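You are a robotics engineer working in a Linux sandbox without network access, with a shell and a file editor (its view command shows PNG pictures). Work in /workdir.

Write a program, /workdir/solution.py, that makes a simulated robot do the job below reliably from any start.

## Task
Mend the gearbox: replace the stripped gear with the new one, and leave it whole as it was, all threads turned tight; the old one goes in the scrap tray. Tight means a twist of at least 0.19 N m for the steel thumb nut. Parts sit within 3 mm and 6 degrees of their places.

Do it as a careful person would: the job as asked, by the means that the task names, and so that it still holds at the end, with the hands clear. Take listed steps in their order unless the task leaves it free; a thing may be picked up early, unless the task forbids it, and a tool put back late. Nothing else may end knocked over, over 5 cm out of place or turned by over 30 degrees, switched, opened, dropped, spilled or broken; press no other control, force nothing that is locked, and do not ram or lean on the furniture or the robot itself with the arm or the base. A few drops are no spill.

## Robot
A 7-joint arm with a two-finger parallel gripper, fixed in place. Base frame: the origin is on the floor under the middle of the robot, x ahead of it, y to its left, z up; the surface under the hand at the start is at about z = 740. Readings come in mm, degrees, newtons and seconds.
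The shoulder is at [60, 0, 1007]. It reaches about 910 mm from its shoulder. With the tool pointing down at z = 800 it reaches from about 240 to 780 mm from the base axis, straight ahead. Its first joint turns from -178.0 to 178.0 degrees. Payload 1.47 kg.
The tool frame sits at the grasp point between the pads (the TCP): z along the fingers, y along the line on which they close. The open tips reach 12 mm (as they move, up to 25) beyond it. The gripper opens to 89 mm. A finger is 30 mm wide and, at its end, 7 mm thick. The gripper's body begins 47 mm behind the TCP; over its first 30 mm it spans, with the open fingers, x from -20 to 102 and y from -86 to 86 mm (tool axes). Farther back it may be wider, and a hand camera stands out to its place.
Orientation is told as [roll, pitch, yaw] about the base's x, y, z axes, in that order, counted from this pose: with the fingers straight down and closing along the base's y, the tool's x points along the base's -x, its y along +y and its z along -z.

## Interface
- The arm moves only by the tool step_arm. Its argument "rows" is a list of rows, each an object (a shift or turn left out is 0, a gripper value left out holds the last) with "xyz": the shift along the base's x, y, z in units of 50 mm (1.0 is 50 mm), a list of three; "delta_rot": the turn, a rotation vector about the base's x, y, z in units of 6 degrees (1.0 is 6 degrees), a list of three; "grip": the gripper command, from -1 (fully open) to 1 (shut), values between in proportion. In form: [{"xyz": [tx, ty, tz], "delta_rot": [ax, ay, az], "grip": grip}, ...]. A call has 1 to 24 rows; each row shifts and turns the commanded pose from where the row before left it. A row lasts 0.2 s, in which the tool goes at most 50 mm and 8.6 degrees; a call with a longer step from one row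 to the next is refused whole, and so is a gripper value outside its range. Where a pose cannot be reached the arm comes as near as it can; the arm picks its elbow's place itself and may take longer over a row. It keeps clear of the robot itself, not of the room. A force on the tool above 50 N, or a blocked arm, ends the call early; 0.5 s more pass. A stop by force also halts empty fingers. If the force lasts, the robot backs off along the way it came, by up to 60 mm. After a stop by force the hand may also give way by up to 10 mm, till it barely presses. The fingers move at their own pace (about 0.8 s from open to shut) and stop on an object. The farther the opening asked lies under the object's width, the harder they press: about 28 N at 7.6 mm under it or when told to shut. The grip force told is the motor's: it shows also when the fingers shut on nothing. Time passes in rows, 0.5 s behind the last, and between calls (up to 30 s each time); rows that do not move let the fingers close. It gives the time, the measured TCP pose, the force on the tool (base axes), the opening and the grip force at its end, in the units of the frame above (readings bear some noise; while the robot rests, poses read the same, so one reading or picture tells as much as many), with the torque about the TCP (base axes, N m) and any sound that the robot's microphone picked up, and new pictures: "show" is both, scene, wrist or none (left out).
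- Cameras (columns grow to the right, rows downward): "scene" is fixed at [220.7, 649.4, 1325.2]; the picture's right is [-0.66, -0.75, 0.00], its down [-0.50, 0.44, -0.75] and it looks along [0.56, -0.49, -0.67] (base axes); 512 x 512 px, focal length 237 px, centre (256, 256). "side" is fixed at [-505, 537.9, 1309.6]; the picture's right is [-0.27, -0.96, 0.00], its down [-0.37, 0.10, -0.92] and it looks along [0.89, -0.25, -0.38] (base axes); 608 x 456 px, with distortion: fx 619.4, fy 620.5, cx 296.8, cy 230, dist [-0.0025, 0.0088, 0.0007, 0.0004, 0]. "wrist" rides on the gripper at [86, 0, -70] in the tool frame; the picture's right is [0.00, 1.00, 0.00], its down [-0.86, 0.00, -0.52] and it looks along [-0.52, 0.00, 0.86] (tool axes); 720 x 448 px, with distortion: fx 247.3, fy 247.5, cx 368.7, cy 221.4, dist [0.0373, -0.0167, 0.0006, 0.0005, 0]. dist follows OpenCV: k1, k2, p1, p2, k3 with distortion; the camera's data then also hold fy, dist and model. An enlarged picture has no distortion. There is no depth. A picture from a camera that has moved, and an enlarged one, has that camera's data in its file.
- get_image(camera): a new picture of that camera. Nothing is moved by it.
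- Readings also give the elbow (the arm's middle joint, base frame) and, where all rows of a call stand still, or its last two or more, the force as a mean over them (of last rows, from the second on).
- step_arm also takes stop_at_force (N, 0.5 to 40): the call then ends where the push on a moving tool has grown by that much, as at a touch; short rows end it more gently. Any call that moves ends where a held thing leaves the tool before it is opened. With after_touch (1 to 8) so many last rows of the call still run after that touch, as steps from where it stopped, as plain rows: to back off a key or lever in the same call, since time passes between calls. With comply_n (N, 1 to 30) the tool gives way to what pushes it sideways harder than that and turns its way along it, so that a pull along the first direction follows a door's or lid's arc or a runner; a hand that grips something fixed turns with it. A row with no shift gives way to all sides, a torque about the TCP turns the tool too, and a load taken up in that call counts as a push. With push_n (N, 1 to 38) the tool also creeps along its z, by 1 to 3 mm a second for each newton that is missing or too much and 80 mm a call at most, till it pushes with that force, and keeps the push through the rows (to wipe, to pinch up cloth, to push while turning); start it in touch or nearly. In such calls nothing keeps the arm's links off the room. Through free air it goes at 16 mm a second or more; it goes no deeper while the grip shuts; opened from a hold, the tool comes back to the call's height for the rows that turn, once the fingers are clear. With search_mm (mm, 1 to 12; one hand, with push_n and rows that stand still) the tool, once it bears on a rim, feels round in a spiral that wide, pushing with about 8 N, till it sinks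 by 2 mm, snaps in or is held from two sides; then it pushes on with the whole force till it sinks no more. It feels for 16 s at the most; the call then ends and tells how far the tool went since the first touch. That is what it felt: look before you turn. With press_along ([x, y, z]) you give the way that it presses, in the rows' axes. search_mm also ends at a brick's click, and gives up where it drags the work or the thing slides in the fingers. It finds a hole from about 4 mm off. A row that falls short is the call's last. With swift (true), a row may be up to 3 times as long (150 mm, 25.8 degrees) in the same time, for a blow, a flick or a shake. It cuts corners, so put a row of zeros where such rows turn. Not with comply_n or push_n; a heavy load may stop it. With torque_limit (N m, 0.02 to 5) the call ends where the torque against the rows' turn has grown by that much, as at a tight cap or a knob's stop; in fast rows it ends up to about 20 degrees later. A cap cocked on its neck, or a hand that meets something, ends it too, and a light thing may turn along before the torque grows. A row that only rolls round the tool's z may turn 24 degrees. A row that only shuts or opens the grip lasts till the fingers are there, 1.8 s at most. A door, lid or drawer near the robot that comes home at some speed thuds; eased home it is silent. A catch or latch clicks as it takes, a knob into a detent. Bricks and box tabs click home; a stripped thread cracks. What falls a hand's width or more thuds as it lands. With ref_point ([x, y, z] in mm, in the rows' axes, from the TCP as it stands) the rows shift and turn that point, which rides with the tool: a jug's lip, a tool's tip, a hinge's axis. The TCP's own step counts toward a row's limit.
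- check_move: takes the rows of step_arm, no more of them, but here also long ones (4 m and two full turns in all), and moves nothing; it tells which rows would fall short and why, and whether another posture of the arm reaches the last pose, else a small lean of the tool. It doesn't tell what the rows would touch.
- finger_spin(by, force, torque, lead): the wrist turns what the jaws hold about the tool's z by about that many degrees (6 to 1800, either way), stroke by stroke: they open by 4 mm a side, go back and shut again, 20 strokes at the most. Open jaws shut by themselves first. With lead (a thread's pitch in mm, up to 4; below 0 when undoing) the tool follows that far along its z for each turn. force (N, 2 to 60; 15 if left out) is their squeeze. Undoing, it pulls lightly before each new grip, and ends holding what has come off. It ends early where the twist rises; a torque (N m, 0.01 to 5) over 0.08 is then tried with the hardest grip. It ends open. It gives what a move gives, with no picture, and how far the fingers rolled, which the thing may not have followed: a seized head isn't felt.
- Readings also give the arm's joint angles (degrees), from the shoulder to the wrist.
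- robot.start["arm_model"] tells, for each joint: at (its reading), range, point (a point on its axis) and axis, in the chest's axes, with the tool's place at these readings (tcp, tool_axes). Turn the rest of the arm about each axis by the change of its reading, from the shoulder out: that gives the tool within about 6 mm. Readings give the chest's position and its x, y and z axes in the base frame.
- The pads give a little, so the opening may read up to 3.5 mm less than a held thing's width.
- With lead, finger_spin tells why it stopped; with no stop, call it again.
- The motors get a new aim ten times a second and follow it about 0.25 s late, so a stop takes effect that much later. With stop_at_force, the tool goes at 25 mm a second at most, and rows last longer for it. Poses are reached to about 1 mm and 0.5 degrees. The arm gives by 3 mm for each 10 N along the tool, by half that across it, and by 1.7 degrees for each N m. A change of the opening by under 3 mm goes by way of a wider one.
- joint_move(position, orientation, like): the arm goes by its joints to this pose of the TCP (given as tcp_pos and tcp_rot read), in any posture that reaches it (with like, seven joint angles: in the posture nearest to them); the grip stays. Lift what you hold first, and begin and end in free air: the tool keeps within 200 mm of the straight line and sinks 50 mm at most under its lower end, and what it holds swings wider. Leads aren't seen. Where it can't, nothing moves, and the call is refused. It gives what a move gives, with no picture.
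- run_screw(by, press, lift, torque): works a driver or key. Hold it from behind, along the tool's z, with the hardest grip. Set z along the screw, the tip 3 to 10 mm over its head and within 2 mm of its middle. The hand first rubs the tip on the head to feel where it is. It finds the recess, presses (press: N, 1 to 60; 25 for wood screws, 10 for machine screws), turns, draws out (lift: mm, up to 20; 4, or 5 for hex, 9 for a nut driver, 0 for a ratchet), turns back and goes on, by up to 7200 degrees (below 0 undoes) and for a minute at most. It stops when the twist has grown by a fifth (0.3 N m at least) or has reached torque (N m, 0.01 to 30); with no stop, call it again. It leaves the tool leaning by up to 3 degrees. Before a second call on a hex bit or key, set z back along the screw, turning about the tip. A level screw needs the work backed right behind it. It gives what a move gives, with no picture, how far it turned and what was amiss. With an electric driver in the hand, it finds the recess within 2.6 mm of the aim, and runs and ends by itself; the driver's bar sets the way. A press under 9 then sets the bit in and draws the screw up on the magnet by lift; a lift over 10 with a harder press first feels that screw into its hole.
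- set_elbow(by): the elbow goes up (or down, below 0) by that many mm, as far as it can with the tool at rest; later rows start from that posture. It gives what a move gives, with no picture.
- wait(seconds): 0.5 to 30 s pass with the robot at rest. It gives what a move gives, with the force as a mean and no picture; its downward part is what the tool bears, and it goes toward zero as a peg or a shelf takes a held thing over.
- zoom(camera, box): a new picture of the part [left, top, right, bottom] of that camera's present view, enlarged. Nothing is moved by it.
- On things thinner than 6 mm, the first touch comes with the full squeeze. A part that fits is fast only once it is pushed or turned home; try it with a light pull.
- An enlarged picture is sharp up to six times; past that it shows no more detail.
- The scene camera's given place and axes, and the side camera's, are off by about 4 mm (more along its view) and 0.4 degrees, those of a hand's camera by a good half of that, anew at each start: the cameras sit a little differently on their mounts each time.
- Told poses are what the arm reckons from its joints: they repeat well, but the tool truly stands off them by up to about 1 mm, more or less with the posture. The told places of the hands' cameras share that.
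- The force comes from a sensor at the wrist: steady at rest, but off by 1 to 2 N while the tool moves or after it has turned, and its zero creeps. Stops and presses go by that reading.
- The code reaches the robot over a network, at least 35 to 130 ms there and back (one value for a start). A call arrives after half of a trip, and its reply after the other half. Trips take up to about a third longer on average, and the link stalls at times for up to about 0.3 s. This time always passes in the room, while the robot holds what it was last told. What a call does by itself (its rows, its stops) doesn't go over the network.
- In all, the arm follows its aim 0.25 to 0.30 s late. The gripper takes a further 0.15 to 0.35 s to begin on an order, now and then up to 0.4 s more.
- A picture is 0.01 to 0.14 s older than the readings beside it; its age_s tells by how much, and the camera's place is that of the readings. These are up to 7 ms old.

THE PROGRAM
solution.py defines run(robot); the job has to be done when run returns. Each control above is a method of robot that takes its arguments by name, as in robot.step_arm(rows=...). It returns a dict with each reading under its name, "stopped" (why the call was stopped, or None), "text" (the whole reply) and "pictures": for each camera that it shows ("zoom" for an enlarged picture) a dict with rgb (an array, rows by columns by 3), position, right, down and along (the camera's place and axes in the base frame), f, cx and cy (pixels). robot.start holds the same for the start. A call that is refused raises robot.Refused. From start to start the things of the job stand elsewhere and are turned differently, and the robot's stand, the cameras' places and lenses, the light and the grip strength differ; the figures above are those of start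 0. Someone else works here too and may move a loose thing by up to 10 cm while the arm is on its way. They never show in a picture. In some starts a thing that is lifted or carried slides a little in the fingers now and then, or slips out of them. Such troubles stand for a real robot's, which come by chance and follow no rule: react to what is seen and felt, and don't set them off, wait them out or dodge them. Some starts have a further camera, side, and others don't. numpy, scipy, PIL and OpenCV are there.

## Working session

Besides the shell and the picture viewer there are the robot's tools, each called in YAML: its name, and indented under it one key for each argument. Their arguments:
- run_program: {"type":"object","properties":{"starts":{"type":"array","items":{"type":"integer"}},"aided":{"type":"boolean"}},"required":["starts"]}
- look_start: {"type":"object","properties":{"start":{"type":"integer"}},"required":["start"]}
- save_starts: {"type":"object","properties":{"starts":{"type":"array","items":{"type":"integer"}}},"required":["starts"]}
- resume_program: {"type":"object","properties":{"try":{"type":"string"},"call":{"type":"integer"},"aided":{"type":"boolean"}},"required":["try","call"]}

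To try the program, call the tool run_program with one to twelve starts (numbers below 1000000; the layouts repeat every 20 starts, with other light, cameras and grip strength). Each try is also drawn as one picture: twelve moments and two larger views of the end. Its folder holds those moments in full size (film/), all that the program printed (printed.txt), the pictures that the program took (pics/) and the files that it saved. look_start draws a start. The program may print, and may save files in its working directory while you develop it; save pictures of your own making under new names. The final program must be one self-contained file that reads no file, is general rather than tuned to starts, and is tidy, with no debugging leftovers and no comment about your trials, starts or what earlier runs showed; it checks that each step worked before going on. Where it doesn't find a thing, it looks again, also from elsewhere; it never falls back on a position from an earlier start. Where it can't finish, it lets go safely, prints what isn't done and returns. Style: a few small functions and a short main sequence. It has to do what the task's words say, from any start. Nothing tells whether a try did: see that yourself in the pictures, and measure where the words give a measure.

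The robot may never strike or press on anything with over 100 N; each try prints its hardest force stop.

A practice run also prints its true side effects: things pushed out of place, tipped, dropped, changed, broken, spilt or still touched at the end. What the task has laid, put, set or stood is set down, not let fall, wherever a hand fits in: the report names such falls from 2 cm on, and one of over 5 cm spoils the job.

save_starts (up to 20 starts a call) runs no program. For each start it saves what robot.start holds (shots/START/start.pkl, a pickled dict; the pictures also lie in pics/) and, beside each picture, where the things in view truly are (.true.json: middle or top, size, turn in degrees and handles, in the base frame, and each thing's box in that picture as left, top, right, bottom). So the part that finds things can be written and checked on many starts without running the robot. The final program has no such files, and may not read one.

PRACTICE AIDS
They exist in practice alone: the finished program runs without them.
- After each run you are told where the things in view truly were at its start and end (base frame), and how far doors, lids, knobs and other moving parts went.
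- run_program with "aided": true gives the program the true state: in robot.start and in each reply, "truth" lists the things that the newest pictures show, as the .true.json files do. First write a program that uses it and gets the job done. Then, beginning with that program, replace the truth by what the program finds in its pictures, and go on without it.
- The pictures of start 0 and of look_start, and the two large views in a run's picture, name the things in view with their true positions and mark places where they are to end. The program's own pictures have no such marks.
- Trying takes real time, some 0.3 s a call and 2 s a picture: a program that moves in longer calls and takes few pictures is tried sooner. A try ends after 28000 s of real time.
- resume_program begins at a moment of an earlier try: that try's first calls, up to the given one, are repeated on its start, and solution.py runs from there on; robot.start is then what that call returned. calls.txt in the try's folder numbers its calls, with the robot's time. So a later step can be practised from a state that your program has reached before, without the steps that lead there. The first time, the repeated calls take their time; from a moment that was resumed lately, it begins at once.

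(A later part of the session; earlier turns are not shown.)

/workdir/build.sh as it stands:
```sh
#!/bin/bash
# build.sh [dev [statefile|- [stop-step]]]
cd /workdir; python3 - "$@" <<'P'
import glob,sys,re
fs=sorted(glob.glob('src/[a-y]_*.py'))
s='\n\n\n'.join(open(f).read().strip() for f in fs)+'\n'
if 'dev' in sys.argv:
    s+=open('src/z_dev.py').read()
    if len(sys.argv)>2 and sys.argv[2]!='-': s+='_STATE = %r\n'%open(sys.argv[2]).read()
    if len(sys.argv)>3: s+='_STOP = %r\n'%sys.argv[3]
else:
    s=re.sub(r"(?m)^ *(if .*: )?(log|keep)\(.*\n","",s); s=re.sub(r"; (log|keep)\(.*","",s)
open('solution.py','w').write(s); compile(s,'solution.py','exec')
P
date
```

run_program:
  starts: [64,65,66,67,68,69,70,71,72,73]

```text
start 64: the program ran to its end; ended at 680 s after 351 calls; force stops 0; side effects: none; picture: runs/029_start64/film.png
truly, at the start (base frame, mm): gearbox housing middle [439.0, 194.0, 784.0], turned -38.0 degrees; large gear middle [461.0, 169.0, 796.0], turned -38.0 degrees; new gear middle [622.0, 276.0, 755.0], turned -48.0 degrees; gear cover middle [435.0, 189.0, 815.0], turned -38.0 degrees; steel thumb nut middle [381.0, 232.0, 817.0], turned -38.0 degrees; steel thumb nut middle [489.0, 146.0, 817.0], turned -38.0 degrees; stripped gear middle [427.0, 197.0, 796.0], turned -38.0 degrees; scrap top [484.0, 364.0, 755.0], turned -96.0 degrees; scrap tray middle [484.0, 364.0, 765.0], turned -96.0 degrees; brown work mat middle [437.0, 254.0, 745.0], turned -42.0 degrees; red t-shirt middle [241.0, 731.0, 779.0], its own corners (two of the hem, then the upper outer ends) [[302.0, 707.0, 745.0], [233.0, 709.0, 745.0], [174.0, 815.0, 745.0], [252.0, 777.0, 745.0]], the middle of its top edge [243.0, 755.0,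 823.0], 17% lying open
truly, at the end (base frame, mm): gearbox housing middle [437.0, 192.0, 784.0], turned -39.0 degrees; large gear middle [459.0, 166.0, 796.0], turned -39.0 degrees; new gear middle [424.0, 194.0, 796.0], turned -148.0 degrees; gear cover middle [434.0, 187.0, 815.0], turned -39.0 degrees; steel thumb nut middle [379.0, 230.0, 817.0], turned 138.0 degrees; steel thumb nut middle [487.0, 144.0, 817.0], turned -88.0 degrees; stripped gear middle [484.0, 361.0, 763.0], turned 149.0 degrees; scrap top [485.0, 363.0, 755.0], turned -96.0 degrees; brown work mat middle [437.0, 254.0, 745.0], turned -42.0 degrees; scrap tray middle [485.0, 363.0, 765.0], turned -96.0 degrees; gearbox leaflet middle [661.0, 507.0, 873.0], turned -44.0 degrees
fit the cover: the grip has missed
Thumb nut 1 is tightened to 0.24 N m.
Thumb nut 2 is tightened to 0.25 N m.
The gearbox is mended.

start 65: the program ran to its end; ended at 573 s after 307 calls; force stops 0; side effects: none; picture: runs/029_start65/film.png
truly, at the start (base frame, mm): gearbox housing middle [412.0, 373.0, 784.0], turned -50.0 degrees; brass pinion middle [379.0, 403.0, 796.0], turned -50.0 degrees; large gear middle [429.0, 344.0, 796.0], turned -50.0 degrees; new gear middle [590.0, 308.0, 759.0], turned -11.0 degrees; gear cover middle [408.0, 370.0, 815.0], turned -50.0 degrees; steel thumb nut middle [363.0, 422.0, 817.0], turned -50.0 degrees; steel thumb nut middle [452.0, 317.0, 817.0], turned -50.0 degrees; stripped gear middle [401.0, 379.0, 796.0], turned -50.0 degrees; scrap top [430.0, 549.0, 755.0], turned -8.0 degrees; brown work mat middle [449.0, 393.0, 745.0], turned -37.0 degrees
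truly, at the end (base frame, mm): gearbox housing middle [412.0, 373.0, 784.0], turned -50.0 degrees; brass pinion middle [380.0, 404.0, 796.0], turned -50.0 degrees; large gear middle [429.0, 344.0, 796.0], turned -50.0 degrees; new gear middle [400.0, 378.0, 796.0], turned 94.0 degrees; gear cover middle [408.0, 370.0, 815.0], turned -50.0 degrees; steel thumb nut middle [364.0, 423.0, 817.0], turned 102.0 degrees; steel thumb nut middle [452.0, 316.0, 817.0], turned -24.0 degrees; stripped gear middle [430.0, 550.0, 763.0], turned 119.0 degrees; scrap top [430.0, 549.0, 755.0], turned -8.0 degrees; brown work mat middle [449.0, 394.0, 745.0], turned -37.0 degrees; scrap tray middle [430.0, 549.0, 765.0], turned -8.0 degrees; gearbox leaflet middle [641.0, 639.0, 873.0], turned -34.0 degrees
Thumb nut 1 is tightened to 0.22 N m.
Thumb nut 2 is tightened to 0.29 N m.
The gearbox is mended.

start 66: the program ran to its end; ended at 652 s after 333 calls; force stops 0; side effects: none; picture: runs/029_start66/film.png
truly, at the start (base frame, mm): gearbox housing middle [473.0, 355.0, 784.0], turned -102.0 degrees; brass pinion middle [476.0, 399.0, 796.0], turned -102.0 degrees; large gear middle [460.0, 324.0, 796.0], turned -102.0 degrees; new gear middle [564.0, 531.0, 748.0], turned 42.0 degrees; gear cover middle [467.0, 356.0, 815.0], turned -102.0 degrees; steel thumb nut middle [481.0, 423.0, 817.0], turned -102.0 degrees; steel thumb nut middle [453.0, 288.0, 817.0], turned -102.0 degrees; stripped gear middle [471.0, 367.0, 796.0], turned -102.0 degrees; scrap top [406.0, 528.0, 755.0], turned 102.0 degrees; scrap tray middle [406.0, 528.0, 765.0], turned 102.0 degrees
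truly, at the end (base frame, mm): gearbox housing middle [471.0, 353.0, 784.0], turned -102.0 degrees; brass pinion middle [474.0, 397.0, 796.0], turned -102.0 degrees; large gear middle [458.0, 322.0, 796.0], turned -102.0 degrees; new gear middle [467.0, 366.0, 796.0], turned -84.0 degrees; gear cover middle [465.0, 355.0, 815.0], turned -102.0 degrees; steel thumb nut middle [479.0, 422.0, 817.0], turned 107.0 degrees; steel thumb nut middle [451.0, 287.0, 817.0], turned -94.0 degrees; stripped gear middle [405.0, 530.0, 763.0], turned -88.0 degrees; scrap top [407.0, 529.0, 755.0], turned 102.0 degrees; brown work mat middle [460.0, 378.0, 745.0], turned -48.0 degrees; scrap tray middle [407.0, 529.0, 765.0], turned 102.0 degrees
fit the cover: a move was cut short
Thumb nut 1 is tightened to 0.30 N m.
Thumb nut 2 is tightened to 0.29 N m.
The gearbox is mended.

start 67: the program ran to its end; ended at 933 s after 350 calls; force stops 0; side effects: gb nut0 on the floor; picture: runs/029_start67/film.png
truly, at the start (base frame, mm): gearbox housing middle [396.0, 304.0, 784.0], turned -47.0 degrees; brass pinion middle [362.0, 332.0, 796.0], turned -47.0 degrees; large gear middle [414.0, 276.0, 796.0], turned -47.0 degrees; new gear middle [552.0, 258.0, 758.0], turned 3.0 degrees; gear cover middle [392.0, 300.0, 815.0], turned -47.0 degrees; steel thumb nut middle [345.0, 351.0, 817.0], turned -47.0 degrees; steel thumb nut middle [439.0, 250.0, 817.0], turned -47.0 degrees; stripped gear middle [385.0, 309.0, 796.0], turned -47.0 degrees; scrap top [266.0, 429.0, 755.0], turned -43.0 degrees
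truly, at the end (base frame, mm): gearbox housing middle [396.0, 304.0, 784.0], turned -47.0 degrees; brass pinion middle [361.0, 332.0, 796.0], turned -47.0 degrees; large gear middle [414.0, 276.0, 796.0], turned -47.0 degrees; new gear middle [552.0, 259.0, 758.0], turned 3.0 degrees; gear cover middle [391.0, 300.0, 815.0], turned -47.0 degrees; steel thumb nut middle [147.0, 243.0, 7.0], turned 50.0 degrees; steel thumb nut middle [307.0, 243.0, 758.0], turned 9.0 degrees; stripped gear middle [384.0, 309.0, 796.0], turned -47.0 degrees; scrap top [266.0, 429.0, 755.0], turned -43.0 degrees; scrap tray middle [266.0, 429.0, 765.0], turned -43.0 degrees; brown work mat middle [378.0, 248.0, 745.0], turned -43.0 degrees; gearbox leaflet middle [652.0, 436.0, 873.0], turned -53.0 degrees; red t-shirt middle [241.0, 731.0, 779.0], its own corners (two of the hem, then the upper outer ends) [[302.0, 707.0, 745.0], [233.0, 709.0, 745.0], [174.0, 815.0, 745.0], [252.0, 777.0, 745.0]], the middle of its top edge [243.0, 755.0, 823.0], 17% lying open; white basket middle [219.0, 735.0, 770.0], turned -45.0 degrees
take off the first nut: a move was cut short
The thumb nut has slipped out of the fingers.
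take off the first nut: a move was cut short
The thumb nut has slipped out of the fingers.
take off the second nut: a move was cut short
The thumb nut has slipped out of the fingers.
take off the second nut: the thumb nut cannot be found
take off the second nut: the thumb nut cannot be found
take off the second nut: the thumb nut cannot be found
take off the second nut: the thumb nut cannot be found
take off the second nut: a move was cut short
Not done: take off the second nut; take off the cover; lay the stripped gear in the scrap tray; fit the new gear; fit the cover; start the first nut; tighten the first nut; start the second nut; tighten the second nut

start 68: the program ran to its end; ended at 667 s after 319 calls; force stops 0; side effects: none; picture: runs/029_start68/film.png
truly, at the start (base frame, mm): gearbox housing middle [416.0, 411.0, 784.0], turned -34.0 degrees; brass pinion middle [376.0, 431.0, 796.0], turned -34.0 degrees; large gear middle [440.0, 388.0, 796.0], turned -34.0 degrees; new gear middle [614.0, 276.0, 759.0], turned 9.0 degrees; gear cover middle [412.0, 406.0, 815.0], turned -34.0 degrees; steel thumb nut middle [355.0, 445.0, 817.0], turned -34.0 degrees; steel thumb nut middle [470.0, 368.0, 817.0], turned -34.0 degrees; stripped gear middle [403.0, 414.0, 796.0], turned -34.0 degrees; scrap top [392.0, 604.0, 754.0], turned 133.0 degrees; brown work mat middle [396.0, 424.0, 745.0], turned -43.0 degrees; scrap tray middle [393.0, 606.0, 763.0], turned 133.0 degrees
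truly, at the end (base frame, mm): gearbox housing middle [414.0, 410.0, 784.0], turned -33.0 degrees; brass pinion middle [374.0, 429.0, 796.0], turned -35.0 degrees; large gear middle [438.0, 387.0, 796.0], turned -34.0 degrees; new gear middle [401.0, 411.0, 796.0], turned -123.0 degrees; gear cover middle [411.0, 405.0, 815.0], turned -33.0 degrees; steel thumb nut middle [353.0, 443.0, 817.0], turned 141.0 degrees; steel thumb nut middle [469.0, 367.0, 817.0], turned -152.0 degrees; stripped gear middle [396.0, 607.0, 761.0], turned 111.0 degrees; scrap top [393.0, 606.0, 753.0], turned 134.0 degrees; brown work mat middle [396.0, 424.0, 745.0], turned -43.0 degrees; scrap tray middle [395.0, 607.0, 763.0], turned 134.0 degrees; gearbox leaflet middle [693.0, 594.0, 873.0], turned -34.0 degrees
fit the new gear: the grip has missed
fit the cover: the cover does not go on
start the first nut: a move was cut short
The thumb nut has slipped out of the fingers.
Thumb nut 1 is tightened to 0.32 N m.
Thumb nut 2 is tightened to 0.31 N m.
The gearbox is mended.

start 69: the program ran to its end; ended at 568 s after 277 calls; force stops 0; side effects: none; picture: runs/029_start69/film.png
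truly, at the start (base frame, mm): gearbox housing middle [382.0, -31.0, 784.0], turned -81.0 degrees; brass pinion middle [369.0, 12.0, 796.0], turned -81.0 degrees; large gear middle [381.0, -64.0, 796.0], turned -81.0 degrees; new gear middle [490.0, -102.0, 759.0], turned 175.0 degrees; gear cover middle [376.0, -32.0, 815.0], turned -81.0 degrees; steel thumb nut middle [365.0, 37.0, 817.0], turned -81.0 degrees; steel thumb nut middle [387.0, -100.0, 817.0], turned -81.0 degrees; stripped gear middle [375.0, -20.0, 796.0], turned -81.0 degrees; scrap top [444.0, 145.0, 755.0], turned -84.0 degrees; brown work mat middle [411.0, -65.0, 745.0], turned -84.0 degrees; scrap tray middle [444.0, 145.0, 765.0], turned -84.0 degrees; gearbox leaflet middle [741.0, 3.0, 873.0], turned -103.0 degrees
truly, at the end (base frame, mm): gearbox housing middle [381.0, -30.0, 784.0], turned -81.0 degrees; brass pinion middle [369.0, 12.0, 796.0], turned -81.0 degrees; large gear middle [380.0, -64.0, 796.0], turned -81.0 degrees; new gear middle [374.0, -20.0, 796.0], turned 81.0 degrees; gear cover middle [376.0, -31.0, 815.0], turned -82.0 degrees; steel thumb nut middle [365.0, 37.0, 817.0], turned 76.0 degrees; steel thumb nut middle [386.0, -100.0, 817.0], turned -128.0 degrees; stripped gear middle [445.0, 145.0, 763.0], turned -63.0 degrees; scrap top [444.0, 145.0, 755.0], turned -84.0 degrees; scrap tray middle [444.0, 145.0, 765.0], turned -84.0 degrees; brown work mat middle [411.0, -65.0, 745.0], turned -84.0 degrees; gearbox leaflet middle [741.0, 3.0, 873.0], turned -103.0 degrees
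Thumb nut 1 is tightened to 0.34 N m.
Thumb nut 2 is tightened to 0.34 N m.
The gearbox is mended.

start 70: the program ran to its end; ended at 598 s after 304 calls; force stops 0; side effects: none; picture: runs/029_start70/film.png
truly, at the start (base frame, mm): gearbox housing middle [454.0, 283.0, 784.0], turned -35.0 degrees; brass pinion middle [415.0, 304.0, 796.0], turned -35.0 degrees; large gear middle [478.0, 259.0, 796.0], turned -35.0 degrees; new gear middle [713.0, 199.0, 759.0], turned 48.0 degrees; gear cover middle [451.0, 279.0, 815.0], turned -35.0 degrees; steel thumb nut middle [394.0, 318.0, 817.0], turned -35.0 degrees; steel thumb nut middle [507.0, 239.0, 817.0], turned -35.0 degrees; stripped gear middle [442.0, 286.0, 796.0], turned -35.0 degrees; scrap top [385.0, 469.0, 755.0], turned -48.0 degrees; brown work mat middle [482.0, 280.0, 745.0], turned -48.0 degrees
truly, at the end (base frame, mm): gearbox housing middle [452.0, 282.0, 784.0], turned -35.0 degrees; brass pinion middle [413.0, 302.0, 796.0], turned -35.0 degrees; large gear middle [475.0, 257.0, 796.0], turned -35.0 degrees; new gear middle [439.0, 283.0, 796.0], turned -17.0 degrees; gear cover middle [448.0, 277.0, 815.0], turned -35.0 degrees; steel thumb nut middle [392.0, 317.0, 817.0], turned 125.0 degrees; steel thumb nut middle [505.0, 237.0, 817.0], turned -85.0 degrees; stripped gear middle [387.0, 471.0, 763.0], turned -13.0 degrees; scrap top [386.0, 470.0, 755.0], turned -48.0 degrees; brown work mat middle [482.0, 281.0, 745.0], turned -48.0 degrees; scrap tray middle [386.0, 470.0, 765.0], turned -48.0 degrees; gearbox leaflet middle [718.0, 466.0, 873.0], turned -32.0 degrees
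Thumb nut 1 is tightened to 0.29 N m.
Thumb nut 2 is tightened to 0.31 N m.
The gearbox is mended.

start 71: the program ran to its end; ended at 589 s after 306 calls; force stops 0; side effects: none; picture: runs/029_start71/film.png
truly, at the start (base frame, mm): gearbox housing middle [460.0, 298.0, 784.0], turned -43.0 degrees; brass pinion middle [424.0, 323.0, 796.0], turned -43.0 degrees; large gear middle [480.0, 271.0, 796.0], turned -43.0 degrees; new gear middle [618.0, 293.0, 759.0], turned 55.0 degrees; gear cover middle [456.0, 293.0, 815.0], turned -43.0 degrees; steel thumb nut middle [406.0, 340.0, 817.0], turned -43.0 degrees; steel thumb nut middle [507.0, 246.0, 817.0], turned -43.0 degrees; stripped gear middle [449.0, 302.0, 796.0], turned -43.0 degrees; scrap top [356.0, 457.0, 755.0], turned -43.0 degrees
truly, at the end (base frame, mm): gearbox housing middle [459.0, 298.0, 784.0], turned -43.0 degrees; brass pinion middle [423.0, 323.0, 796.0], turned -43.0 degrees; large gear middle [479.0, 271.0, 796.0], turned -43.0 degrees; new gear middle [446.0, 301.0, 796.0], turned 11.0 degrees; gear cover middle [454.0, 294.0, 815.0], turned -43.0 degrees; steel thumb nut middle [404.0, 340.0, 817.0], turned 133.0 degrees; steel thumb nut middle [505.0, 246.0, 817.0], turned -72.0 degrees; stripped gear middle [356.0, 460.0, 763.0], turned -23.0 degrees; scrap top [356.0, 458.0, 755.0], turned -43.0 degrees; brown work mat middle [468.0, 277.0, 745.0], turned -43.0 degrees; scrap tray middle [356.0, 458.0, 765.0], turned -43.0 degrees; gearbox leaflet middle [638.0, 574.0, 873.0], turned -60.0 degrees
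Thumb nut 1 is tightened to 0.28 N m.
Thumb nut 2 is tightened to 0.26 N m.
The gearbox is mended.

start 72: the program ran to its end; ended at 566 s after 286 calls; force stops 0; side effects: none; picture: runs/029_start72/film.png
truly, at the start (base frame, mm): gearbox housing middle [502.0, 312.0, 784.0], turned -11.0 degrees; brass pinion middle [458.0, 315.0, 796.0], turned -11.0 degrees; large gear middle [533.0, 299.0, 796.0], turned -11.0 degrees; new gear middle [656.0, 110.0, 759.0], turned 130.0 degrees; gear cover middle [501.0, 306.0, 815.0], turned -11.0 degrees; steel thumb nut middle [433.0, 320.0, 817.0], turned -11.0 degrees; steel thumb nut middle [569.0, 292.0, 817.0], turned -11.0 degrees; stripped gear middle [490.0, 309.0, 796.0], turned -11.0 degrees; scrap top [408.0, 458.0, 755.0], turned -43.0 degrees; scrap tray middle [408.0, 458.0, 765.0], turned -43.0 degrees; brown work mat middle [520.0, 277.0, 745.0], turned -43.0 degrees
truly, at the end (base frame, mm): gearbox housing middle [501.0, 311.0, 784.0], turned -12.0 degrees; brass pinion middle [457.0, 314.0, 796.0], turned -12.0 degrees; large gear middle [532.0, 298.0, 796.0], turned -12.0 degrees; new gear middle [489.0, 307.0, 796.0], turned 60.0 degrees; gear cover middle [500.0, 305.0, 815.0], turned -11.0 degrees; steel thumb nut middle [432.0, 319.0, 817.0], turned 134.0 degrees; steel thumb nut middle [567.0, 291.0, 817.0], turned -91.0 degrees; stripped gear middle [406.0, 460.0, 763.0], turned 7.0 degrees; scrap top [408.0, 458.0, 755.0], turned -43.0 degrees; brown work mat middle [520.0, 278.0, 745.0], turned -43.0 degrees; scrap tray middle [408.0, 458.0, 765.0], turned -43.0 degrees; gearbox leaflet middle [800.0, 515.0, 873.0], turned -60.0 degrees
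Thumb nut 1 is tightened to 0.29 N m.
Thumb nut 2 is tightened to 0.33 N m.
The gearbox is mended.

start 73: the program ran to its end; ended at 576 s after 282 calls; force stops 0; side effects: none; picture: runs/029_start73/film.png
truly, at the start (base frame, mm): gearbox housing middle [451.0, 347.0, 784.0], turned -64.0 degrees; brass pinion middle [427.0, 384.0, 796.0], turned -64.0 degrees; large gear middle [460.0, 315.0, 796.0], turned -64.0 degrees; new gear middle [600.0, 278.0, 759.0], turned -124.0 degrees; gear cover middle [446.0, 344.0, 815.0], turned -64.0 degrees; steel thumb nut middle [416.0, 407.0, 817.0], turned -64.0 degrees; steel thumb nut middle [476.0, 282.0, 817.0], turned -64.0 degrees; stripped gear middle [442.0, 355.0, 796.0], turned -64.0 degrees; scrap top [544.0, 476.0, 752.0], turned 17.0 degrees; brown work mat middle [475.0, 336.0, 745.0], turned -45.0 degrees; scrap tray middle [545.0, 477.0, 762.0], turned 17.0 degrees; red t-shirt middle [312.0, 802.0, 779.0], its own corners (two of the hem, then the upper outer ends) [[373.0, 778.0, 745.0], [304.0, 780.0, 745.0], [245.0, 886.0, 745.0], [323.0, 847.0, 745.0]], the middle of its top edge [314.0, 826.0, 823.0], 17% lying open
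truly, at the end (base frame, mm): gearbox housing middle [451.0, 346.0, 784.0], turned -64.0 degrees; brass pinion middle [426.0, 383.0, 796.0], turned -64.0 degrees; large gear middle [460.0, 314.0, 796.0], turned -64.0 degrees; new gear middle [440.0, 354.0, 796.0], turned -10.0 degrees; gear cover middle [446.0, 343.0, 815.0], turned -64.0 degrees; steel thumb nut middle [415.0, 406.0, 817.0], turned 96.0 degrees; steel thumb nut middle [475.0, 281.0, 817.0], turned -109.0 degrees; stripped gear middle [546.0, 477.0, 760.0], turned -156.0 degrees; scrap top [545.0, 477.0, 752.0], turned 18.0 degrees; brown work mat middle [475.0, 336.0, 745.0], turned -45.0 degrees; scrap tray middle [546.0, 478.0, 762.0], turned 18.0 degrees; gearbox leaflet middle [693.0, 618.0, 873.0], turned -54.0 degrees
Thumb nut 1 is tightened to 0.30 N m.
Thumb nut 2 is tightened to 0.36 N m.
The gearbox is mended.
```

View /workdir/runs/029_start67/film.png

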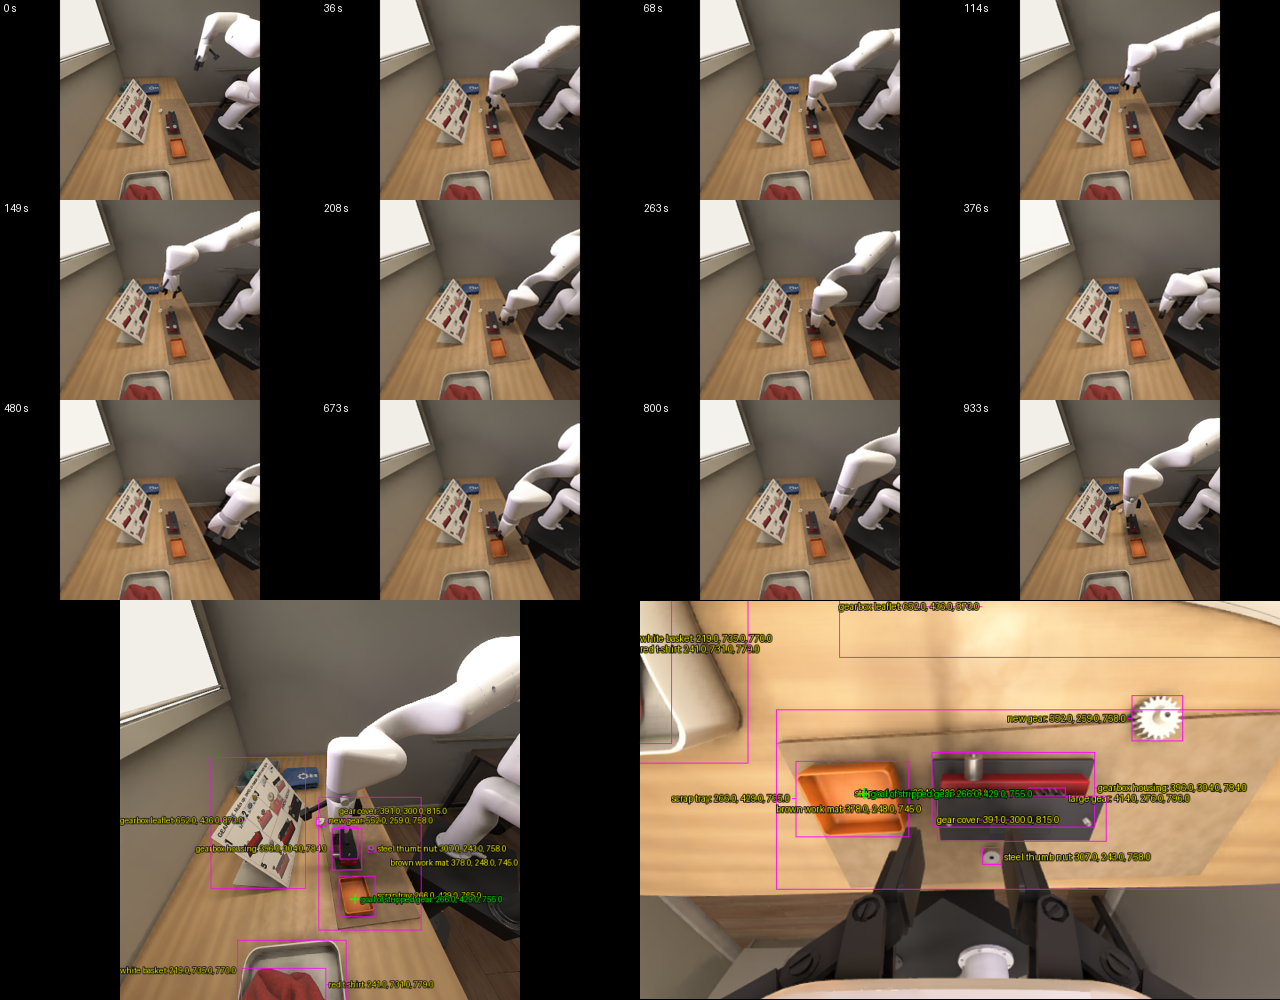

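```bash
cd /workdir; cp solution.py /tmp/solution_029.py; ls runs/029_start67/pics | grep png | head -60 | tr '\n' ' '; sed -n 40,125p runs/029_start67/calls.txt | tr '\n' ';'
```

```text
000_scene.png 000_side.png 000_wrist.png 001_wrist.png 005_wrist.png 007_wrist.png 009_wrist.png 012_wrist.png 014_zoom.png 017_zoom.png 019_zoom.png 021_zoom.png 027_zoom.png 029_zoom.png 032_zoom.png 065_zoom.png 068_zoom.png 070_zoom.png 073_zoom.png 084_zoom.png 087_zoom.png 089_zoom.png 092_zoom.png 116_zoom.png 123_zoom.png 125_zoom.png 154_zoom.png 156_zoom.png 159_zoom.png 161_zoom.png 163_zoom.png 166_zoom.png 168_zoom.png 170_zoom.png 173_zoom.png 175_zoom.png 177_zoom.png 179_zoom.png 182_zoom.png 184_zoom.png 186_zoom.png 189_zoom.png 191_zoom.png 193_zoom.png 198_wrist.png 200_wrist.png 202_wrist.png 204_wrist.png 206_zoom.png 208_zoom.png 211_zoom.png 213_zoom.png 216_zoom.png 219_zoom.png 221_zoom.png 223_zoom.png 225_zoom.png 227_zoom.png 230_zoom.png 232_zoom.png 40 83.2 s step_arm;41 87.0 s step_arm;42 90.6 s step_arm;43 91.8 s step_arm;44 95.8 s step_arm;45 99.8 s step_arm;46 102.9 s step_arm;47 104.8 s step_arm;48 105.7 s step_arm;49 106.7 s step_arm;50 106.8 s zoom;51 113.8 s step_arm;52 113.9 s zoom;53 116.0 s step_arm;54 116.1 s zoom;55 120.6 s step_arm;56 120.7 s zoom;57 128.3 s step_arm;58 132.1 s step_arm;59 134.1 s step_arm;60 135.5 s step_arm;61 137.5 s step_arm;62 139.6 s step_arm;63 140.4 s step_arm;64 141.9 s step_arm;65 142.0 s zoom;66 149.0 s step_arm;67 149.1 s zoom;68 151.2 s step_arm;69 151.3 s zoom;70 158.7 s step_arm;71 158.7 s zoom;72 167.3 s step_arm;73 171.1 s step_arm;74 173.1 s step_arm;75 174.5 s step_arm;76 176.5 s step_arm;77 179.1 s step_arm;78 180.8 s step_arm;79 182.8 s step_arm;80 184.2 s step_arm;81 186.0 s step_arm;82 187.4 s step_arm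;83 191.0 s step_arm;84 194.6 s step_arm;85 195.9 s step_arm;86 198.1 s step_arm;87 199.5 s step_arm;88 200.9 s step_arm;89 202.4 s step_arm;90 205.5 s step_arm;91 205.5 s zoom;92 208.3 s step_arm;93 210.2 s step_arm;94 211.4 s step_arm;95 212.6 s step_arm;96 214.0 s step_arm;97 214.1 s zoom;98 217.0 s step_arm;99 217.1 s zoom;100 218.3 s step_arm;101 219.3 s step_arm;102 221.3 s step_arm;103 225.2 s step_arm;104 229.2 s step_arm;105 232.8 s step_arm;106 236.6 s step_arm;107 240.4 s step_arm;108 244.4 s step_arm;109 248.1 s step_arm;110 252.1 s step_arm;111 255.7 s step_arm;112 259.5 s step_arm;113 263.3 s step_arm;114 267.2 s step_arm;115 271.1 s step_arm;116 272.3 s step_arm;117 276.1 s step_arm;118 280.1 s step_arm;119 283.1 s step_arm;120 285.1 s step_arm;121 285.9 s step_arm;122 287.5 s step_arm;123 287.6 s zoom;124 294.2 s step_arm;125 294.3 s zoom;
```

```bash
cd /workdir && ./build.sh dev
```

```text
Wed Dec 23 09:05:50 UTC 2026
```

run_program:
  starts: [74,75,76,77,78,79,80,81,82,83,84,85]

```text
start 74: the program ran to its end; ended at 557 s after 287 calls; force stops 0; side effects: none; picture: runs/030_start74/film.png
truly, at the start (base frame, mm): gearbox housing middle [465.0, 309.0, 784.0], turned -31.0 degrees; brass pinion middle [424.0, 327.0, 796.0], turned -31.0 degrees; large gear middle [490.0, 287.0, 796.0], turned -31.0 degrees; new gear middle [633.0, 183.0, 759.0], turned -143.0 degrees; gear cover middle [462.0, 304.0, 815.0], turned -31.0 degrees; steel thumb nut middle [403.0, 340.0, 817.0], turned -31.0 degrees; steel thumb nut middle [521.0, 268.0, 817.0], turned -31.0 degrees; stripped gear middle [452.0, 311.0, 796.0], turned -31.0 degrees; scrap top [422.0, 498.0, 755.0], turned -51.0 degrees; brown work mat middle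 [509.0, 304.0, 745.0], turned -51.0 degrees; scrap tray middle [422.0, 498.0, 765.0], turned -51.0 degrees
truly, at the end (base frame, mm): gearbox housing middle [464.0, 308.0, 784.0], turned -30.0 degrees; brass pinion middle [422.0, 326.0, 796.0], turned -30.0 degrees; large gear middle [489.0, 287.0, 796.0], turned -30.0 degrees; new gear middle [451.0, 309.0, 796.0], turned 150.0 degrees; gear cover middle [460.0, 304.0, 815.0], turned -31.0 degrees; steel thumb nut middle [401.0, 338.0, 817.0], turned 138.0 degrees; steel thumb nut middle [520.0, 268.0, 817.0], turned -77.0 degrees; stripped gear middle [423.0, 500.0, 763.0], turned -15.0 degrees; scrap top [422.0, 498.0, 755.0], turned -51.0 degrees; brown work mat middle [509.0, 304.0, 745.0], turned -51.0 degrees; scrap tray middle [422.0, 498.0, 765.0], turned -51.0 degrees; gearbox leaflet middle [716.0, 527.0, 873.0], turned -45.0 degrees
Thumb nut 1 is tightened to 0.36 N m.
Thumb nut 2 is tightened to 0.31 N m.
The gearbox is mended.

start 75: the program ran to its end; ended at 639 s after 324 calls; force stops 0; side effects: none; picture: runs/030_start75/film.png
truly, at the start (base frame, mm): gearbox housing middle [461.0, 283.0, 784.0], turned -41.0 degrees; brass pinion middle [424.0, 307.0, 796.0], turned -41.0 degrees; large gear middle [482.0, 257.0, 796.0], turned -41.0 degrees; new gear middle [569.0, 184.0, 759.0], turned -145.0 degrees; gear cover middle [458.0, 278.0, 815.0], turned -41.0 degrees; steel thumb nut middle [406.0, 324.0, 817.0], turned -41.0 degrees; steel thumb nut middle [510.0, 233.0, 817.0], turned -41.0 degrees; stripped gear middle [450.0, 287.0, 796.0], turned -41.0 degrees; scrap top [330.0, 400.0, 755.0], turned -147.0 degrees; brown work mat middle [452.0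, 299.0, 745.0], turned -36.0 degrees; scrap tray middle [330.0, 400.0, 765.0], turned -147.0 degrees
truly, at the end (base frame, mm): gearbox housing middle [460.0, 283.0, 784.0], turned -40.0 degrees; brass pinion middle [423.0, 307.0, 796.0], turned -39.0 degrees; large gear middle [481.0, 257.0, 796.0], turned -40.0 degrees; new gear middle [447.0, 286.0, 796.0], turned 139.0 degrees; gear cover middle [456.0, 279.0, 815.0], turned -40.0 degrees; steel thumb nut middle [403.0, 323.0, 817.0], turned 146.0 degrees; steel thumb nut middle [509.0, 234.0, 817.0], turned -68.0 degrees; stripped gear middle [330.0, 403.0, 763.0], turned -22.0 degrees; scrap top [330.0, 401.0, 755.0], turned -147.0 degrees; brown work mat middle [452.0, 299.0, 745.0], turned -36.0 degrees; scrap tray middle [330.0, 401.0, 765.0], turned -147.0 degrees; gearbox leaflet middle [681.0, 559.0, 873.0], turned -57.0 degrees
Thumb nut 1 is tightened to 0.24 N m.
Thumb nut 2 is tightened to 0.24 N m.
The gearbox is mended.

start 76: the program ran to its end; ended at 574 s after 306 calls; force stops 0; side effects: none; picture: runs/030_start76/film.png
truly, at the start (base frame, mm): gearbox housing middle [462.0, 248.0, 784.0], turned -40.0 degrees; brass pinion middle [425.0, 271.0, 796.0], turned -40.0 degrees; large gear middle [484.0, 222.0, 796.0], turned -40.0 degrees; new gear middle [462.0, 407.0, 759.0], turned -159.0 degrees; gear cover middle [458.0, 243.0, 815.0], turned -40.0 degrees; steel thumb nut middle [405.0, 287.0, 817.0], turned -40.0 degrees; steel thumb nut middle [511.0, 199.0, 817.0], turned -40.0 degrees; stripped gear middle [450.0, 251.0, 796.0], turned -40.0 degrees; scrap top [347.0, 449.0, 755.0], turned -44.0 degrees; brown work mat middle [455.0, 266.0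, 745.0], turned -44.0 degrees
truly, at the end (base frame, mm): gearbox housing middle [463.0, 250.0, 784.0], turned -40.0 degrees; brass pinion middle [425.0, 273.0, 796.0], turned -39.0 degrees; large gear middle [484.0, 224.0, 796.0], turned -40.0 degrees; gear cover middle [459.0, 245.0, 815.0], turned -40.0 degrees; steel thumb nut middle [406.0, 289.0, 817.0], turned 123.0 degrees; steel thumb nut middle [512.0, 201.0, 817.0], turned -87.0 degrees; stripped gear middle [348.0, 451.0, 763.0], turned -14.0 degrees; scrap top [347.0, 450.0, 755.0], turned -44.0 degrees; brown work mat middle [455.0, 267.0, 745.0], turned -44.0 degrees; scrap tray middle [347.0, 450.0, 765.0], turned -44.0 degrees; gearbox leaflet middle [793.0, 436.0, 873.0], turned -65.0 degrees
Thumb nut 1 is tightened to 0.24 N m.
Thumb nut 2 is tightened to 0.25 N m.
The gearbox is mended.

start 77: the program ran to its end; ended at 521 s after 261 calls; force stops 0; side effects: none; picture: runs/030_start77/film.png
truly, at the start (base frame, mm): gearbox housing middle [355.0, 327.0, 784.0], turned -82.0 degrees; brass pinion middle [343.0, 370.0, 796.0], turned -82.0 degrees; large gear middle [353.0, 294.0, 796.0], turned -82.0 degrees; new gear middle [476.0, 250.0, 759.0], turned 29.0 degrees; gear cover middle [349.0, 327.0, 815.0], turned -82.0 degrees; steel thumb nut middle [340.0, 395.0, 817.0], turned -82.0 degrees; steel thumb nut middle [358.0, 258.0, 817.0], turned -82.0 degrees; stripped gear middle [348.0, 338.0, 796.0], turned -82.0 degrees; scrap top [245.0, 479.0, 755.0], turned -37.0 degrees; brown work mat middle [377.0, 313.0, 745.0], turned -37.0 degrees; scrap tray middle [245.0, 479.0, 765.0], turned -37.0 degrees; gearbox leaflet middle [612.0, 541.0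, 873.0], turned -52.0 degrees
truly, at the end (base frame, mm): gearbox housing middle [355.0, 328.0, 784.0], turned -82.0 degrees; brass pinion middle [343.0, 371.0, 796.0], turned -82.0 degrees; large gear middle [353.0, 295.0, 796.0], turned -82.0 degrees; gear cover middle [349.0, 327.0, 815.0], turned -82.0 degrees; steel thumb nut middle [339.0, 396.0, 817.0], turned 143.0 degrees; steel thumb nut middle [358.0, 259.0, 817.0], turned -104.0 degrees; stripped gear middle [246.0, 481.0, 763.0], turned -61.0 degrees; scrap top [245.0, 480.0, 755.0], turned -37.0 degrees; brown work mat middle [377.0, 313.0, 745.0], turned -37.0 degrees; scrap tray middle [245.0, 480.0, 765.0], turned -37.0 degrees; gearbox leaflet middle [612.0, 541.0, 873.0], turned -52.0 degrees
Thumb nut 1 is tightened to 0.31 N m.
Thumb nut 2 is tightened to 0.33 N m.
The gearbox is mended.

start 78: the program ran to its end; ended at 534 s after 258 calls; force stops 0; side effects: none; picture: runs/030_start78/film.png
truly, at the start (base frame, mm): gearbox housing middle [444.0, 272.0, 784.0], turned -51.0 degrees; brass pinion middle [411.0, 302.0, 796.0], turned -51.0 degrees; large gear middle [460.0, 243.0, 796.0], turned -51.0 degrees; new gear middle [624.0, 226.0, 759.0], turned 19.0 degrees; gear cover middle [439.0, 268.0, 815.0], turned -51.0 degrees; steel thumb nut middle [395.0, 322.0, 817.0], turned -51.0 degrees; steel thumb nut middle [483.0, 215.0, 817.0], turned -51.0 degrees; stripped gear middle [433.0, 278.0, 796.0], turned -51.0 degrees; scrap top [279.0, 422.0, 755.0], turned -35.0 degrees; brown work mat middle [417.0, 260.0, 745.0], turned -35.0 degrees
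truly, at the end (base frame, mm): gearbox housing middle [443.0, 271.0, 784.0], turned -50.0 degrees; brass pinion middle [411.0, 302.0, 796.0], turned -50.0 degrees; large gear middle [460.0, 242.0, 796.0], turned -50.0 degrees; gear cover middle [439.0, 268.0, 815.0], turned -50.0 degrees; steel thumb nut middle [395.0, 321.0, 817.0], turned 126.0 degrees; steel thumb nut middle [482.0, 214.0, 817.0], turned -79.0 degrees; stripped gear middle [281.0, 424.0, 763.0], turned -29.0 degrees; scrap top [280.0, 422.0, 755.0], turned -35.0 degrees; brown work mat middle [418.0, 261.0, 745.0], turned -35.0 degrees; scrap tray middle [280.0, 422.0, 765.0], turned -35.0 degrees; gearbox leaflet middle [574.0, 535.0, 873.0], turned -44.0 degrees
Thumb nut 1 is tightened to 0.34 N m.
Thumb nut 2 is tightened to 0.31 N m.
The gearbox is mended.

start 79: the program ran to its end; ended at 555 s after 276 calls; force stops 0; side effects: none; picture: runs/030_start79/film.png
truly, at the start (base frame, mm): gearbox housing middle [475.0, 315.0, 784.0], turned -40.0 degrees; brass pinion middle [437.0, 338.0, 796.0], turned -40.0 degrees; large gear middle [496.0, 289.0, 796.0], turned -40.0 degrees; new gear middle [632.0, 197.0, 759.0], turned -46.0 degrees; gear cover middle [471.0, 310.0, 815.0], turned -40.0 degrees; steel thumb nut middle [418.0, 354.0, 817.0], turned -40.0 degrees; steel thumb nut middle [524.0, 266.0, 817.0], turned -40.0 degrees; stripped gear middle [463.0, 318.0, 796.0], turned -40.0 degrees; scrap top [326.0, 435.0, 755.0], turned -41.0 degrees; scrap tray middle [326.0, 435.0, 765.0], turned -41.0 degrees
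truly, at the end (base frame, mm): gearbox housing middle [474.0, 313.0, 784.0], turned -41.0 degrees; brass pinion middle [437.0, 337.0, 796.0], turned -43.0 degrees; large gear middle [494.0, 287.0, 796.0], turned -42.0 degrees; new gear middle [461.0, 316.0, 796.0], turned -114.0 degrees; gear cover middle [469.0, 308.0, 815.0], turned -41.0 degrees; steel thumb nut middle [418.0, 354.0, 817.0], turned 118.0 degrees; steel thumb nut middle [521.0, 263.0, 817.0], turned -104.0 degrees; stripped gear middle [326.0, 437.0, 763.0], turned -19.0 degrees; scrap top [326.0, 436.0, 755.0], turned -41.0 degrees; scrap tray middle [326.0, 436.0, 765.0], turned -41.0 degrees; brown work mat middle [445.0, 260.0, 745.0], turned -41.0 degrees; gearbox leaflet middle [682.0, 453.0, 873.0], turned -32.0 degrees
Thumb nut 1 is tightened to 0.30 N m.
Thumb nut 2 is tightened to 0.33 N m.
The gearbox is mended.

start 80: the program ran to its end; ended at 621 s after 316 calls; force stops 0; side effects: none; picture: runs/030_start80/film.png
truly, at the start (base frame, mm): gearbox housing middle [564.0, 287.0, 784.0], turned -35.0 degrees; brass pinion middle [525.0, 308.0, 796.0], turned -35.0 degrees; large gear middle [588.0, 263.0, 796.0], turned -35.0 degrees; new gear middle [734.0, 144.0, 759.0], turned 57.0 degrees; gear cover middle [561.0, 282.0, 815.0], turned -35.0 degrees; steel thumb nut middle [504.0, 322.0, 817.0], turned -35.0 degrees; steel thumb nut middle [617.0, 242.0, 817.0], turned -35.0 degrees; stripped gear middle [552.0, 290.0, 796.0], turned -35.0 degrees; scrap top [426.0, 409.0, 755.0], turned 98.0 degrees; scrap tray middle [426.0, 409.0, 765.0], turned 98.0 degrees; brown work mat middle [527.0, 286.0, 745.0], turned -45.0 degrees; red t-shirt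 middle [347.0, 766.0, 779.0], its own corners (two of the hem, then the upper outer ends) [[408.0, 742.0, 745.0], [339.0, 745.0, 745.0], [280.0, 851.0, 745.0], [358.0, 812.0, 745.0]], the middle of its top edge [349.0, 791.0, 823.0], 17% lying open
truly, at the end (base frame, mm): gearbox housing middle [564.0, 286.0, 784.0], turned -35.0 degrees; brass pinion middle [525.0, 306.0, 796.0], turned -35.0 degrees; large gear middle [588.0, 262.0, 796.0], turned -35.0 degrees; new gear middle [551.0, 288.0, 796.0], turned -16.0 degrees; gear cover middle [560.0, 281.0, 815.0], turned -35.0 degrees; steel thumb nut middle [504.0, 320.0, 817.0], turned 118.0 degrees; steel thumb nut middle [617.0, 241.0, 817.0], turned -76.0 degrees; stripped gear middle [427.0, 411.0, 763.0], turned -17.0 degrees; scrap top [426.0, 409.0, 755.0], turned 98.0 degrees; brown work mat middle [528.0, 287.0, 745.0], turned -45.0 degrees; scrap tray middle [426.0, 409.0, 765.0], turned 98.0 degrees; gearbox leaflet middle [807.0, 469.0, 873.0], turned -34.0 degrees
fit the cover: something is in the way of the cover
Thumb nut 1 is tightened to 0.27 N m.
Thumb nut 2 is tightened to 0.27 N m.
The gearbox is mended.

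start 81: the program ran to its end; ended at 557 s after 279 calls; force stops 0; side effects: none; picture: runs/030_start81/film.png
truly, at the start (base frame, mm): gearbox housing middle [312.0, 323.0, 784.0], turned -62.0 degrees; brass pinion middle [287.0, 359.0, 796.0], turned -62.0 degrees; large gear middle [322.0, 291.0, 796.0], turned -62.0 degrees; new gear middle [366.0, 466.0, 759.0], turned 53.0 degrees; gear cover middle [307.0, 320.0, 815.0], turned -62.0 degrees; steel thumb nut middle [275.0, 381.0, 817.0], turned -62.0 degrees; steel thumb nut middle [339.0, 259.0, 817.0], turned -62.0 degrees; stripped gear middle [303.0, 330.0, 796.0], turned -62.0 degrees; scrap top [455.0, 425.0, 752.0], turned -117.0 degrees; brown work mat middle [349.0, 328.0, 745.0], turned -45.0 degrees; scrap tray middle [456.0, 426.0, 762.0], turned -117.0 degrees
truly, at the end (base frame, mm): gearbox housing middle [312.0, 322.0, 784.0], turned -63.0 degrees; brass pinion middle [287.0, 359.0, 796.0], turned -63.0 degrees; large gear middle [321.0, 290.0, 796.0], turned -63.0 degrees; new gear middle [301.0, 329.0, 796.0], turned 45.0 degrees; gear cover middle [306.0, 319.0, 815.0], turned -63.0 degrees; steel thumb nut middle [276.0, 381.0, 817.0], turned 74.0 degrees; steel thumb nut middle [337.0, 257.0, 817.0], turned -57.0 degrees; stripped gear middle [456.0, 424.0, 761.0], turned 173.0 degrees; scrap top [456.0, 426.0, 752.0], turned -118.0 degrees; brown work mat middle [349.0, 328.0, 745.0], turned -45.0 degrees; scrap tray middle [457.0, 427.0, 762.0], turned -118.0 degrees; gearbox leaflet middle [642.0, 528.0, 873.0], turned -46.0 degrees
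Thumb nut 1 is tightened to 0.31 N m.
Thumb nut 2 is tightened to 0.30 N m.
The gearbox is mended.

start 82: the program ran to its end; ended at 584 s after 288 calls; force stops 0; side effects: none; picture: runs/030_start82/film.png
truly, at the start (base frame, mm): gearbox housing middle [527.0, 205.0, 784.0], turned -57.0 degrees; brass pinion middle [498.0, 239.0, 796.0], turned -57.0 degrees; large gear middle [540.0, 174.0, 796.0], turned -57.0 degrees; new gear middle [585.0, 329.0, 748.0], turned 112.0 degrees; gear cover middle [522.0, 202.0, 815.0], turned -57.0 degrees; steel thumb nut middle [484.0, 260.0, 817.0], turned -57.0 degrees; steel thumb nut middle [560.0, 144.0, 817.0], turned -57.0 degrees; stripped gear middle [517.0, 212.0, 796.0], turned -57.0 degrees; scrap top [396.0, 358.0, 755.0], turned -37.0 degrees
truly, at the end (base frame, mm): gearbox housing middle [527.0, 205.0, 784.0], turned -56.0 degrees; brass pinion middle [497.0, 238.0, 796.0], turned -56.0 degrees; large gear middle [540.0, 174.0, 796.0], turned -56.0 degrees; new gear middle [515.0, 212.0, 796.0], turned -1.0 degrees; gear cover middle [522.0, 203.0, 815.0], turned -56.0 degrees; steel thumb nut middle [483.0, 259.0, 817.0], turned 120.0 degrees; steel thumb nut middle [560.0, 145.0, 817.0], turned -81.0 degrees; stripped gear middle [397.0, 358.0, 763.0], turned -32.0 degrees; scrap top [396.0, 358.0, 755.0], turned -37.0 degrees; brown work mat middle [526.0, 190.0, 745.0], turned -37.0 degrees; scrap tray middle [396.0, 358.0, 765.0], turned -37.0 degrees; gearbox leaflet middle [666.0, 503.0, 873.0], turned -51.0 degrees
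fit the new gear: something is in the way of the new gear
Thumb nut 1 is tightened to 0.33 N m.
Thumb nut 2 is tightened to 0.30 N m.
The gearbox is mended.

start 83: the program ran to its end; ended at 538 s after 261 calls; force stops 0; side effects: none; picture: runs/030_start83/film.png
truly, at the start (base frame, mm): gearbox housing middle [447.0, 269.0, 784.0], turned -73.0 degrees; brass pinion middle [429.0, 310.0, 796.0], turned -73.0 degrees; large gear middle [451.0, 236.0, 796.0], turned -73.0 degrees; new gear middle [530.0, 138.0, 759.0], turned 15.0 degrees; gear cover middle [442.0, 267.0, 815.0], turned -73.0 degrees; steel thumb nut middle [422.0, 334.0, 817.0], turned -73.0 degrees; steel thumb nut middle [462.0, 201.0, 817.0], turned -73.0 degrees; stripped gear middle [439.0, 279.0, 796.0], turned -73.0 degrees; scrap top [351.0, 432.0, 755.0], turned -46.0 degrees; scrap tray middle [351.0, 432.0, 765.0], turned -46.0 degrees; brown work mat middle [453.0, 246.0, 745.0], turned -46.0 degrees
truly, at the end (base frame, mm): gearbox housing middle [446.0, 268.0, 784.0], turned -73.0 degrees; brass pinion middle [427.0, 309.0, 796.0], turned -73.0 degrees; large gear middle [450.0, 235.0, 796.0], turned -73.0 degrees; new gear middle [437.0, 278.0, 796.0], turned 125.0 degrees; gear cover middle [440.0, 267.0, 815.0], turned -73.0 degrees; steel thumb nut middle [420.0, 333.0, 817.0], turned 102.0 degrees; steel thumb nut middle [460.0, 201.0, 817.0], turned -117.0 degrees; stripped gear middle [352.0, 432.0, 763.0], turned -55.0 degrees; scrap top [351.0, 432.0, 755.0], turned -46.0 degrees; brown work mat middle [453.0, 246.0, 745.0], turned -46.0 degrees; scrap tray middle [351.0, 432.0, 765.0], turned -46.0 degrees; gearbox leaflet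 middle [684.0, 448.0, 873.0], turned -62.0 degrees
Thumb nut 1 is tightened to 0.33 N m.
Thumb nut 2 is tightened to 0.34 N m.
The gearbox is mended.

start 84: the program ran to its end; ended at 605 s after 324 calls; force stops 0; side effects: none; picture: runs/030_start84/film.png
truly, at the start (base frame, mm): gearbox housing middle [439.0, 194.0, 784.0], turned -38.0 degrees; brass pinion middle [400.0, 216.0, 796.0], turned -38.0 degrees; large gear middle [461.0, 169.0, 796.0], turned -38.0 degrees; new gear middle [622.0, 276.0, 755.0], turned -48.0 degrees; gear cover middle [435.0, 189.0, 815.0], turned -38.0 degrees; steel thumb nut middle [381.0, 232.0, 817.0], turned -38.0 degrees; steel thumb nut middle [489.0, 146.0, 817.0], turned -38.0 degrees; stripped gear middle [427.0, 197.0, 796.0], turned -38.0 degrees; scrap top [484.0, 364.0, 755.0], turned -96.0 degrees; brown work mat middle [437.0, 254.0, 745.0], turned -42.0 degrees; scrap tray middle [484.0, 364.0, 765.0], turned -96.0 degrees; gearbox leaflet middle [661.0, 507.0, 873.0], turned -44.0 degrees
truly, at the end (base frame, mm): gearbox housing middle [438.0, 194.0, 784.0], turned -38.0 degrees; brass pinion middle [400.0, 217.0, 796.0], turned -38.0 degrees; large gear middle [461.0, 169.0, 796.0], turned -38.0 degrees; new gear middle [426.0, 196.0, 796.0], turned -149.0 degrees; gear cover middle [436.0, 190.0, 815.0], turned -38.0 degrees; steel thumb nut middle [381.0, 232.0, 817.0], turned 128.0 degrees; steel thumb nut middle [489.0, 147.0, 817.0], turned -87.0 degrees; stripped gear middle [485.0, 363.0, 763.0], turned 149.0 degrees; scrap top [485.0, 364.0, 755.0], turned -96.0 degrees; brown work mat middle [437.0, 255.0, 745.0], turned -42.0 degrees; scrap tray middle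 [485.0, 364.0, 765.0], turned -96.0 degrees; gearbox leaflet middle [661.0, 507.0, 873.0], turned -44.0 degrees
Thumb nut 1 is tightened to 0.27 N m.
Thumb nut 2 is tightened to 0.29 N m.
The gearbox is mended.

start 85: the program ran to its end; ended at 540 s after 276 calls; force stops 0; side effects: none; picture: runs/030_start85/film.png
truly, at the start (base frame, mm): gearbox housing middle [412.0, 373.0, 784.0], turned -50.0 degrees; brass pinion middle [379.0, 403.0, 796.0], turned -50.0 degrees; large gear middle [429.0, 344.0, 796.0], turned -50.0 degrees; new gear middle [590.0, 308.0, 759.0], turned -11.0 degrees; gear cover middle [408.0, 370.0, 815.0], turned -50.0 degrees; steel thumb nut middle [363.0, 422.0, 817.0], turned -50.0 degrees; steel thumb nut middle [452.0, 317.0, 817.0], turned -50.0 degrees; stripped gear middle [401.0, 379.0, 796.0], turned -50.0 degrees; scrap top [430.0, 549.0, 755.0], turned -8.0 degrees; brown work mat middle [449.0, 393.0, 745.0], turned -37.0 degrees
truly, at the end (base frame, mm): gearbox housing middle [412.0, 372.0, 784.0], turned -50.0 degrees; brass pinion middle [379.0, 402.0, 796.0], turned -50.0 degrees; large gear middle [429.0, 343.0, 796.0], turned -50.0 degrees; new gear middle [400.0, 377.0, 796.0], turned 95.0 degrees; gear cover middle [408.0, 369.0, 815.0], turned -50.0 degrees; steel thumb nut middle [363.0, 421.0, 817.0], turned 104.0 degrees; steel thumb nut middle [452.0, 316.0, 817.0], turned -68.0 degrees; stripped gear middle [428.0, 550.0, 763.0], turned 119.0 degrees; scrap top [430.0, 549.0, 755.0], turned -8.0 degrees; brown work mat middle [449.0, 394.0, 745.0], turned -37.0 degrees; scrap tray middle [430.0, 549.0, 765.0], turned -8.0 degrees; gearbox leaflet middle [641.0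, 639.0, 873.0], turned -34.0 degrees
Thumb nut 1 is tightened to 0.30 N m.
Thumb nut 2 is tightened to 0.30 N m.
The gearbox is mended.
```

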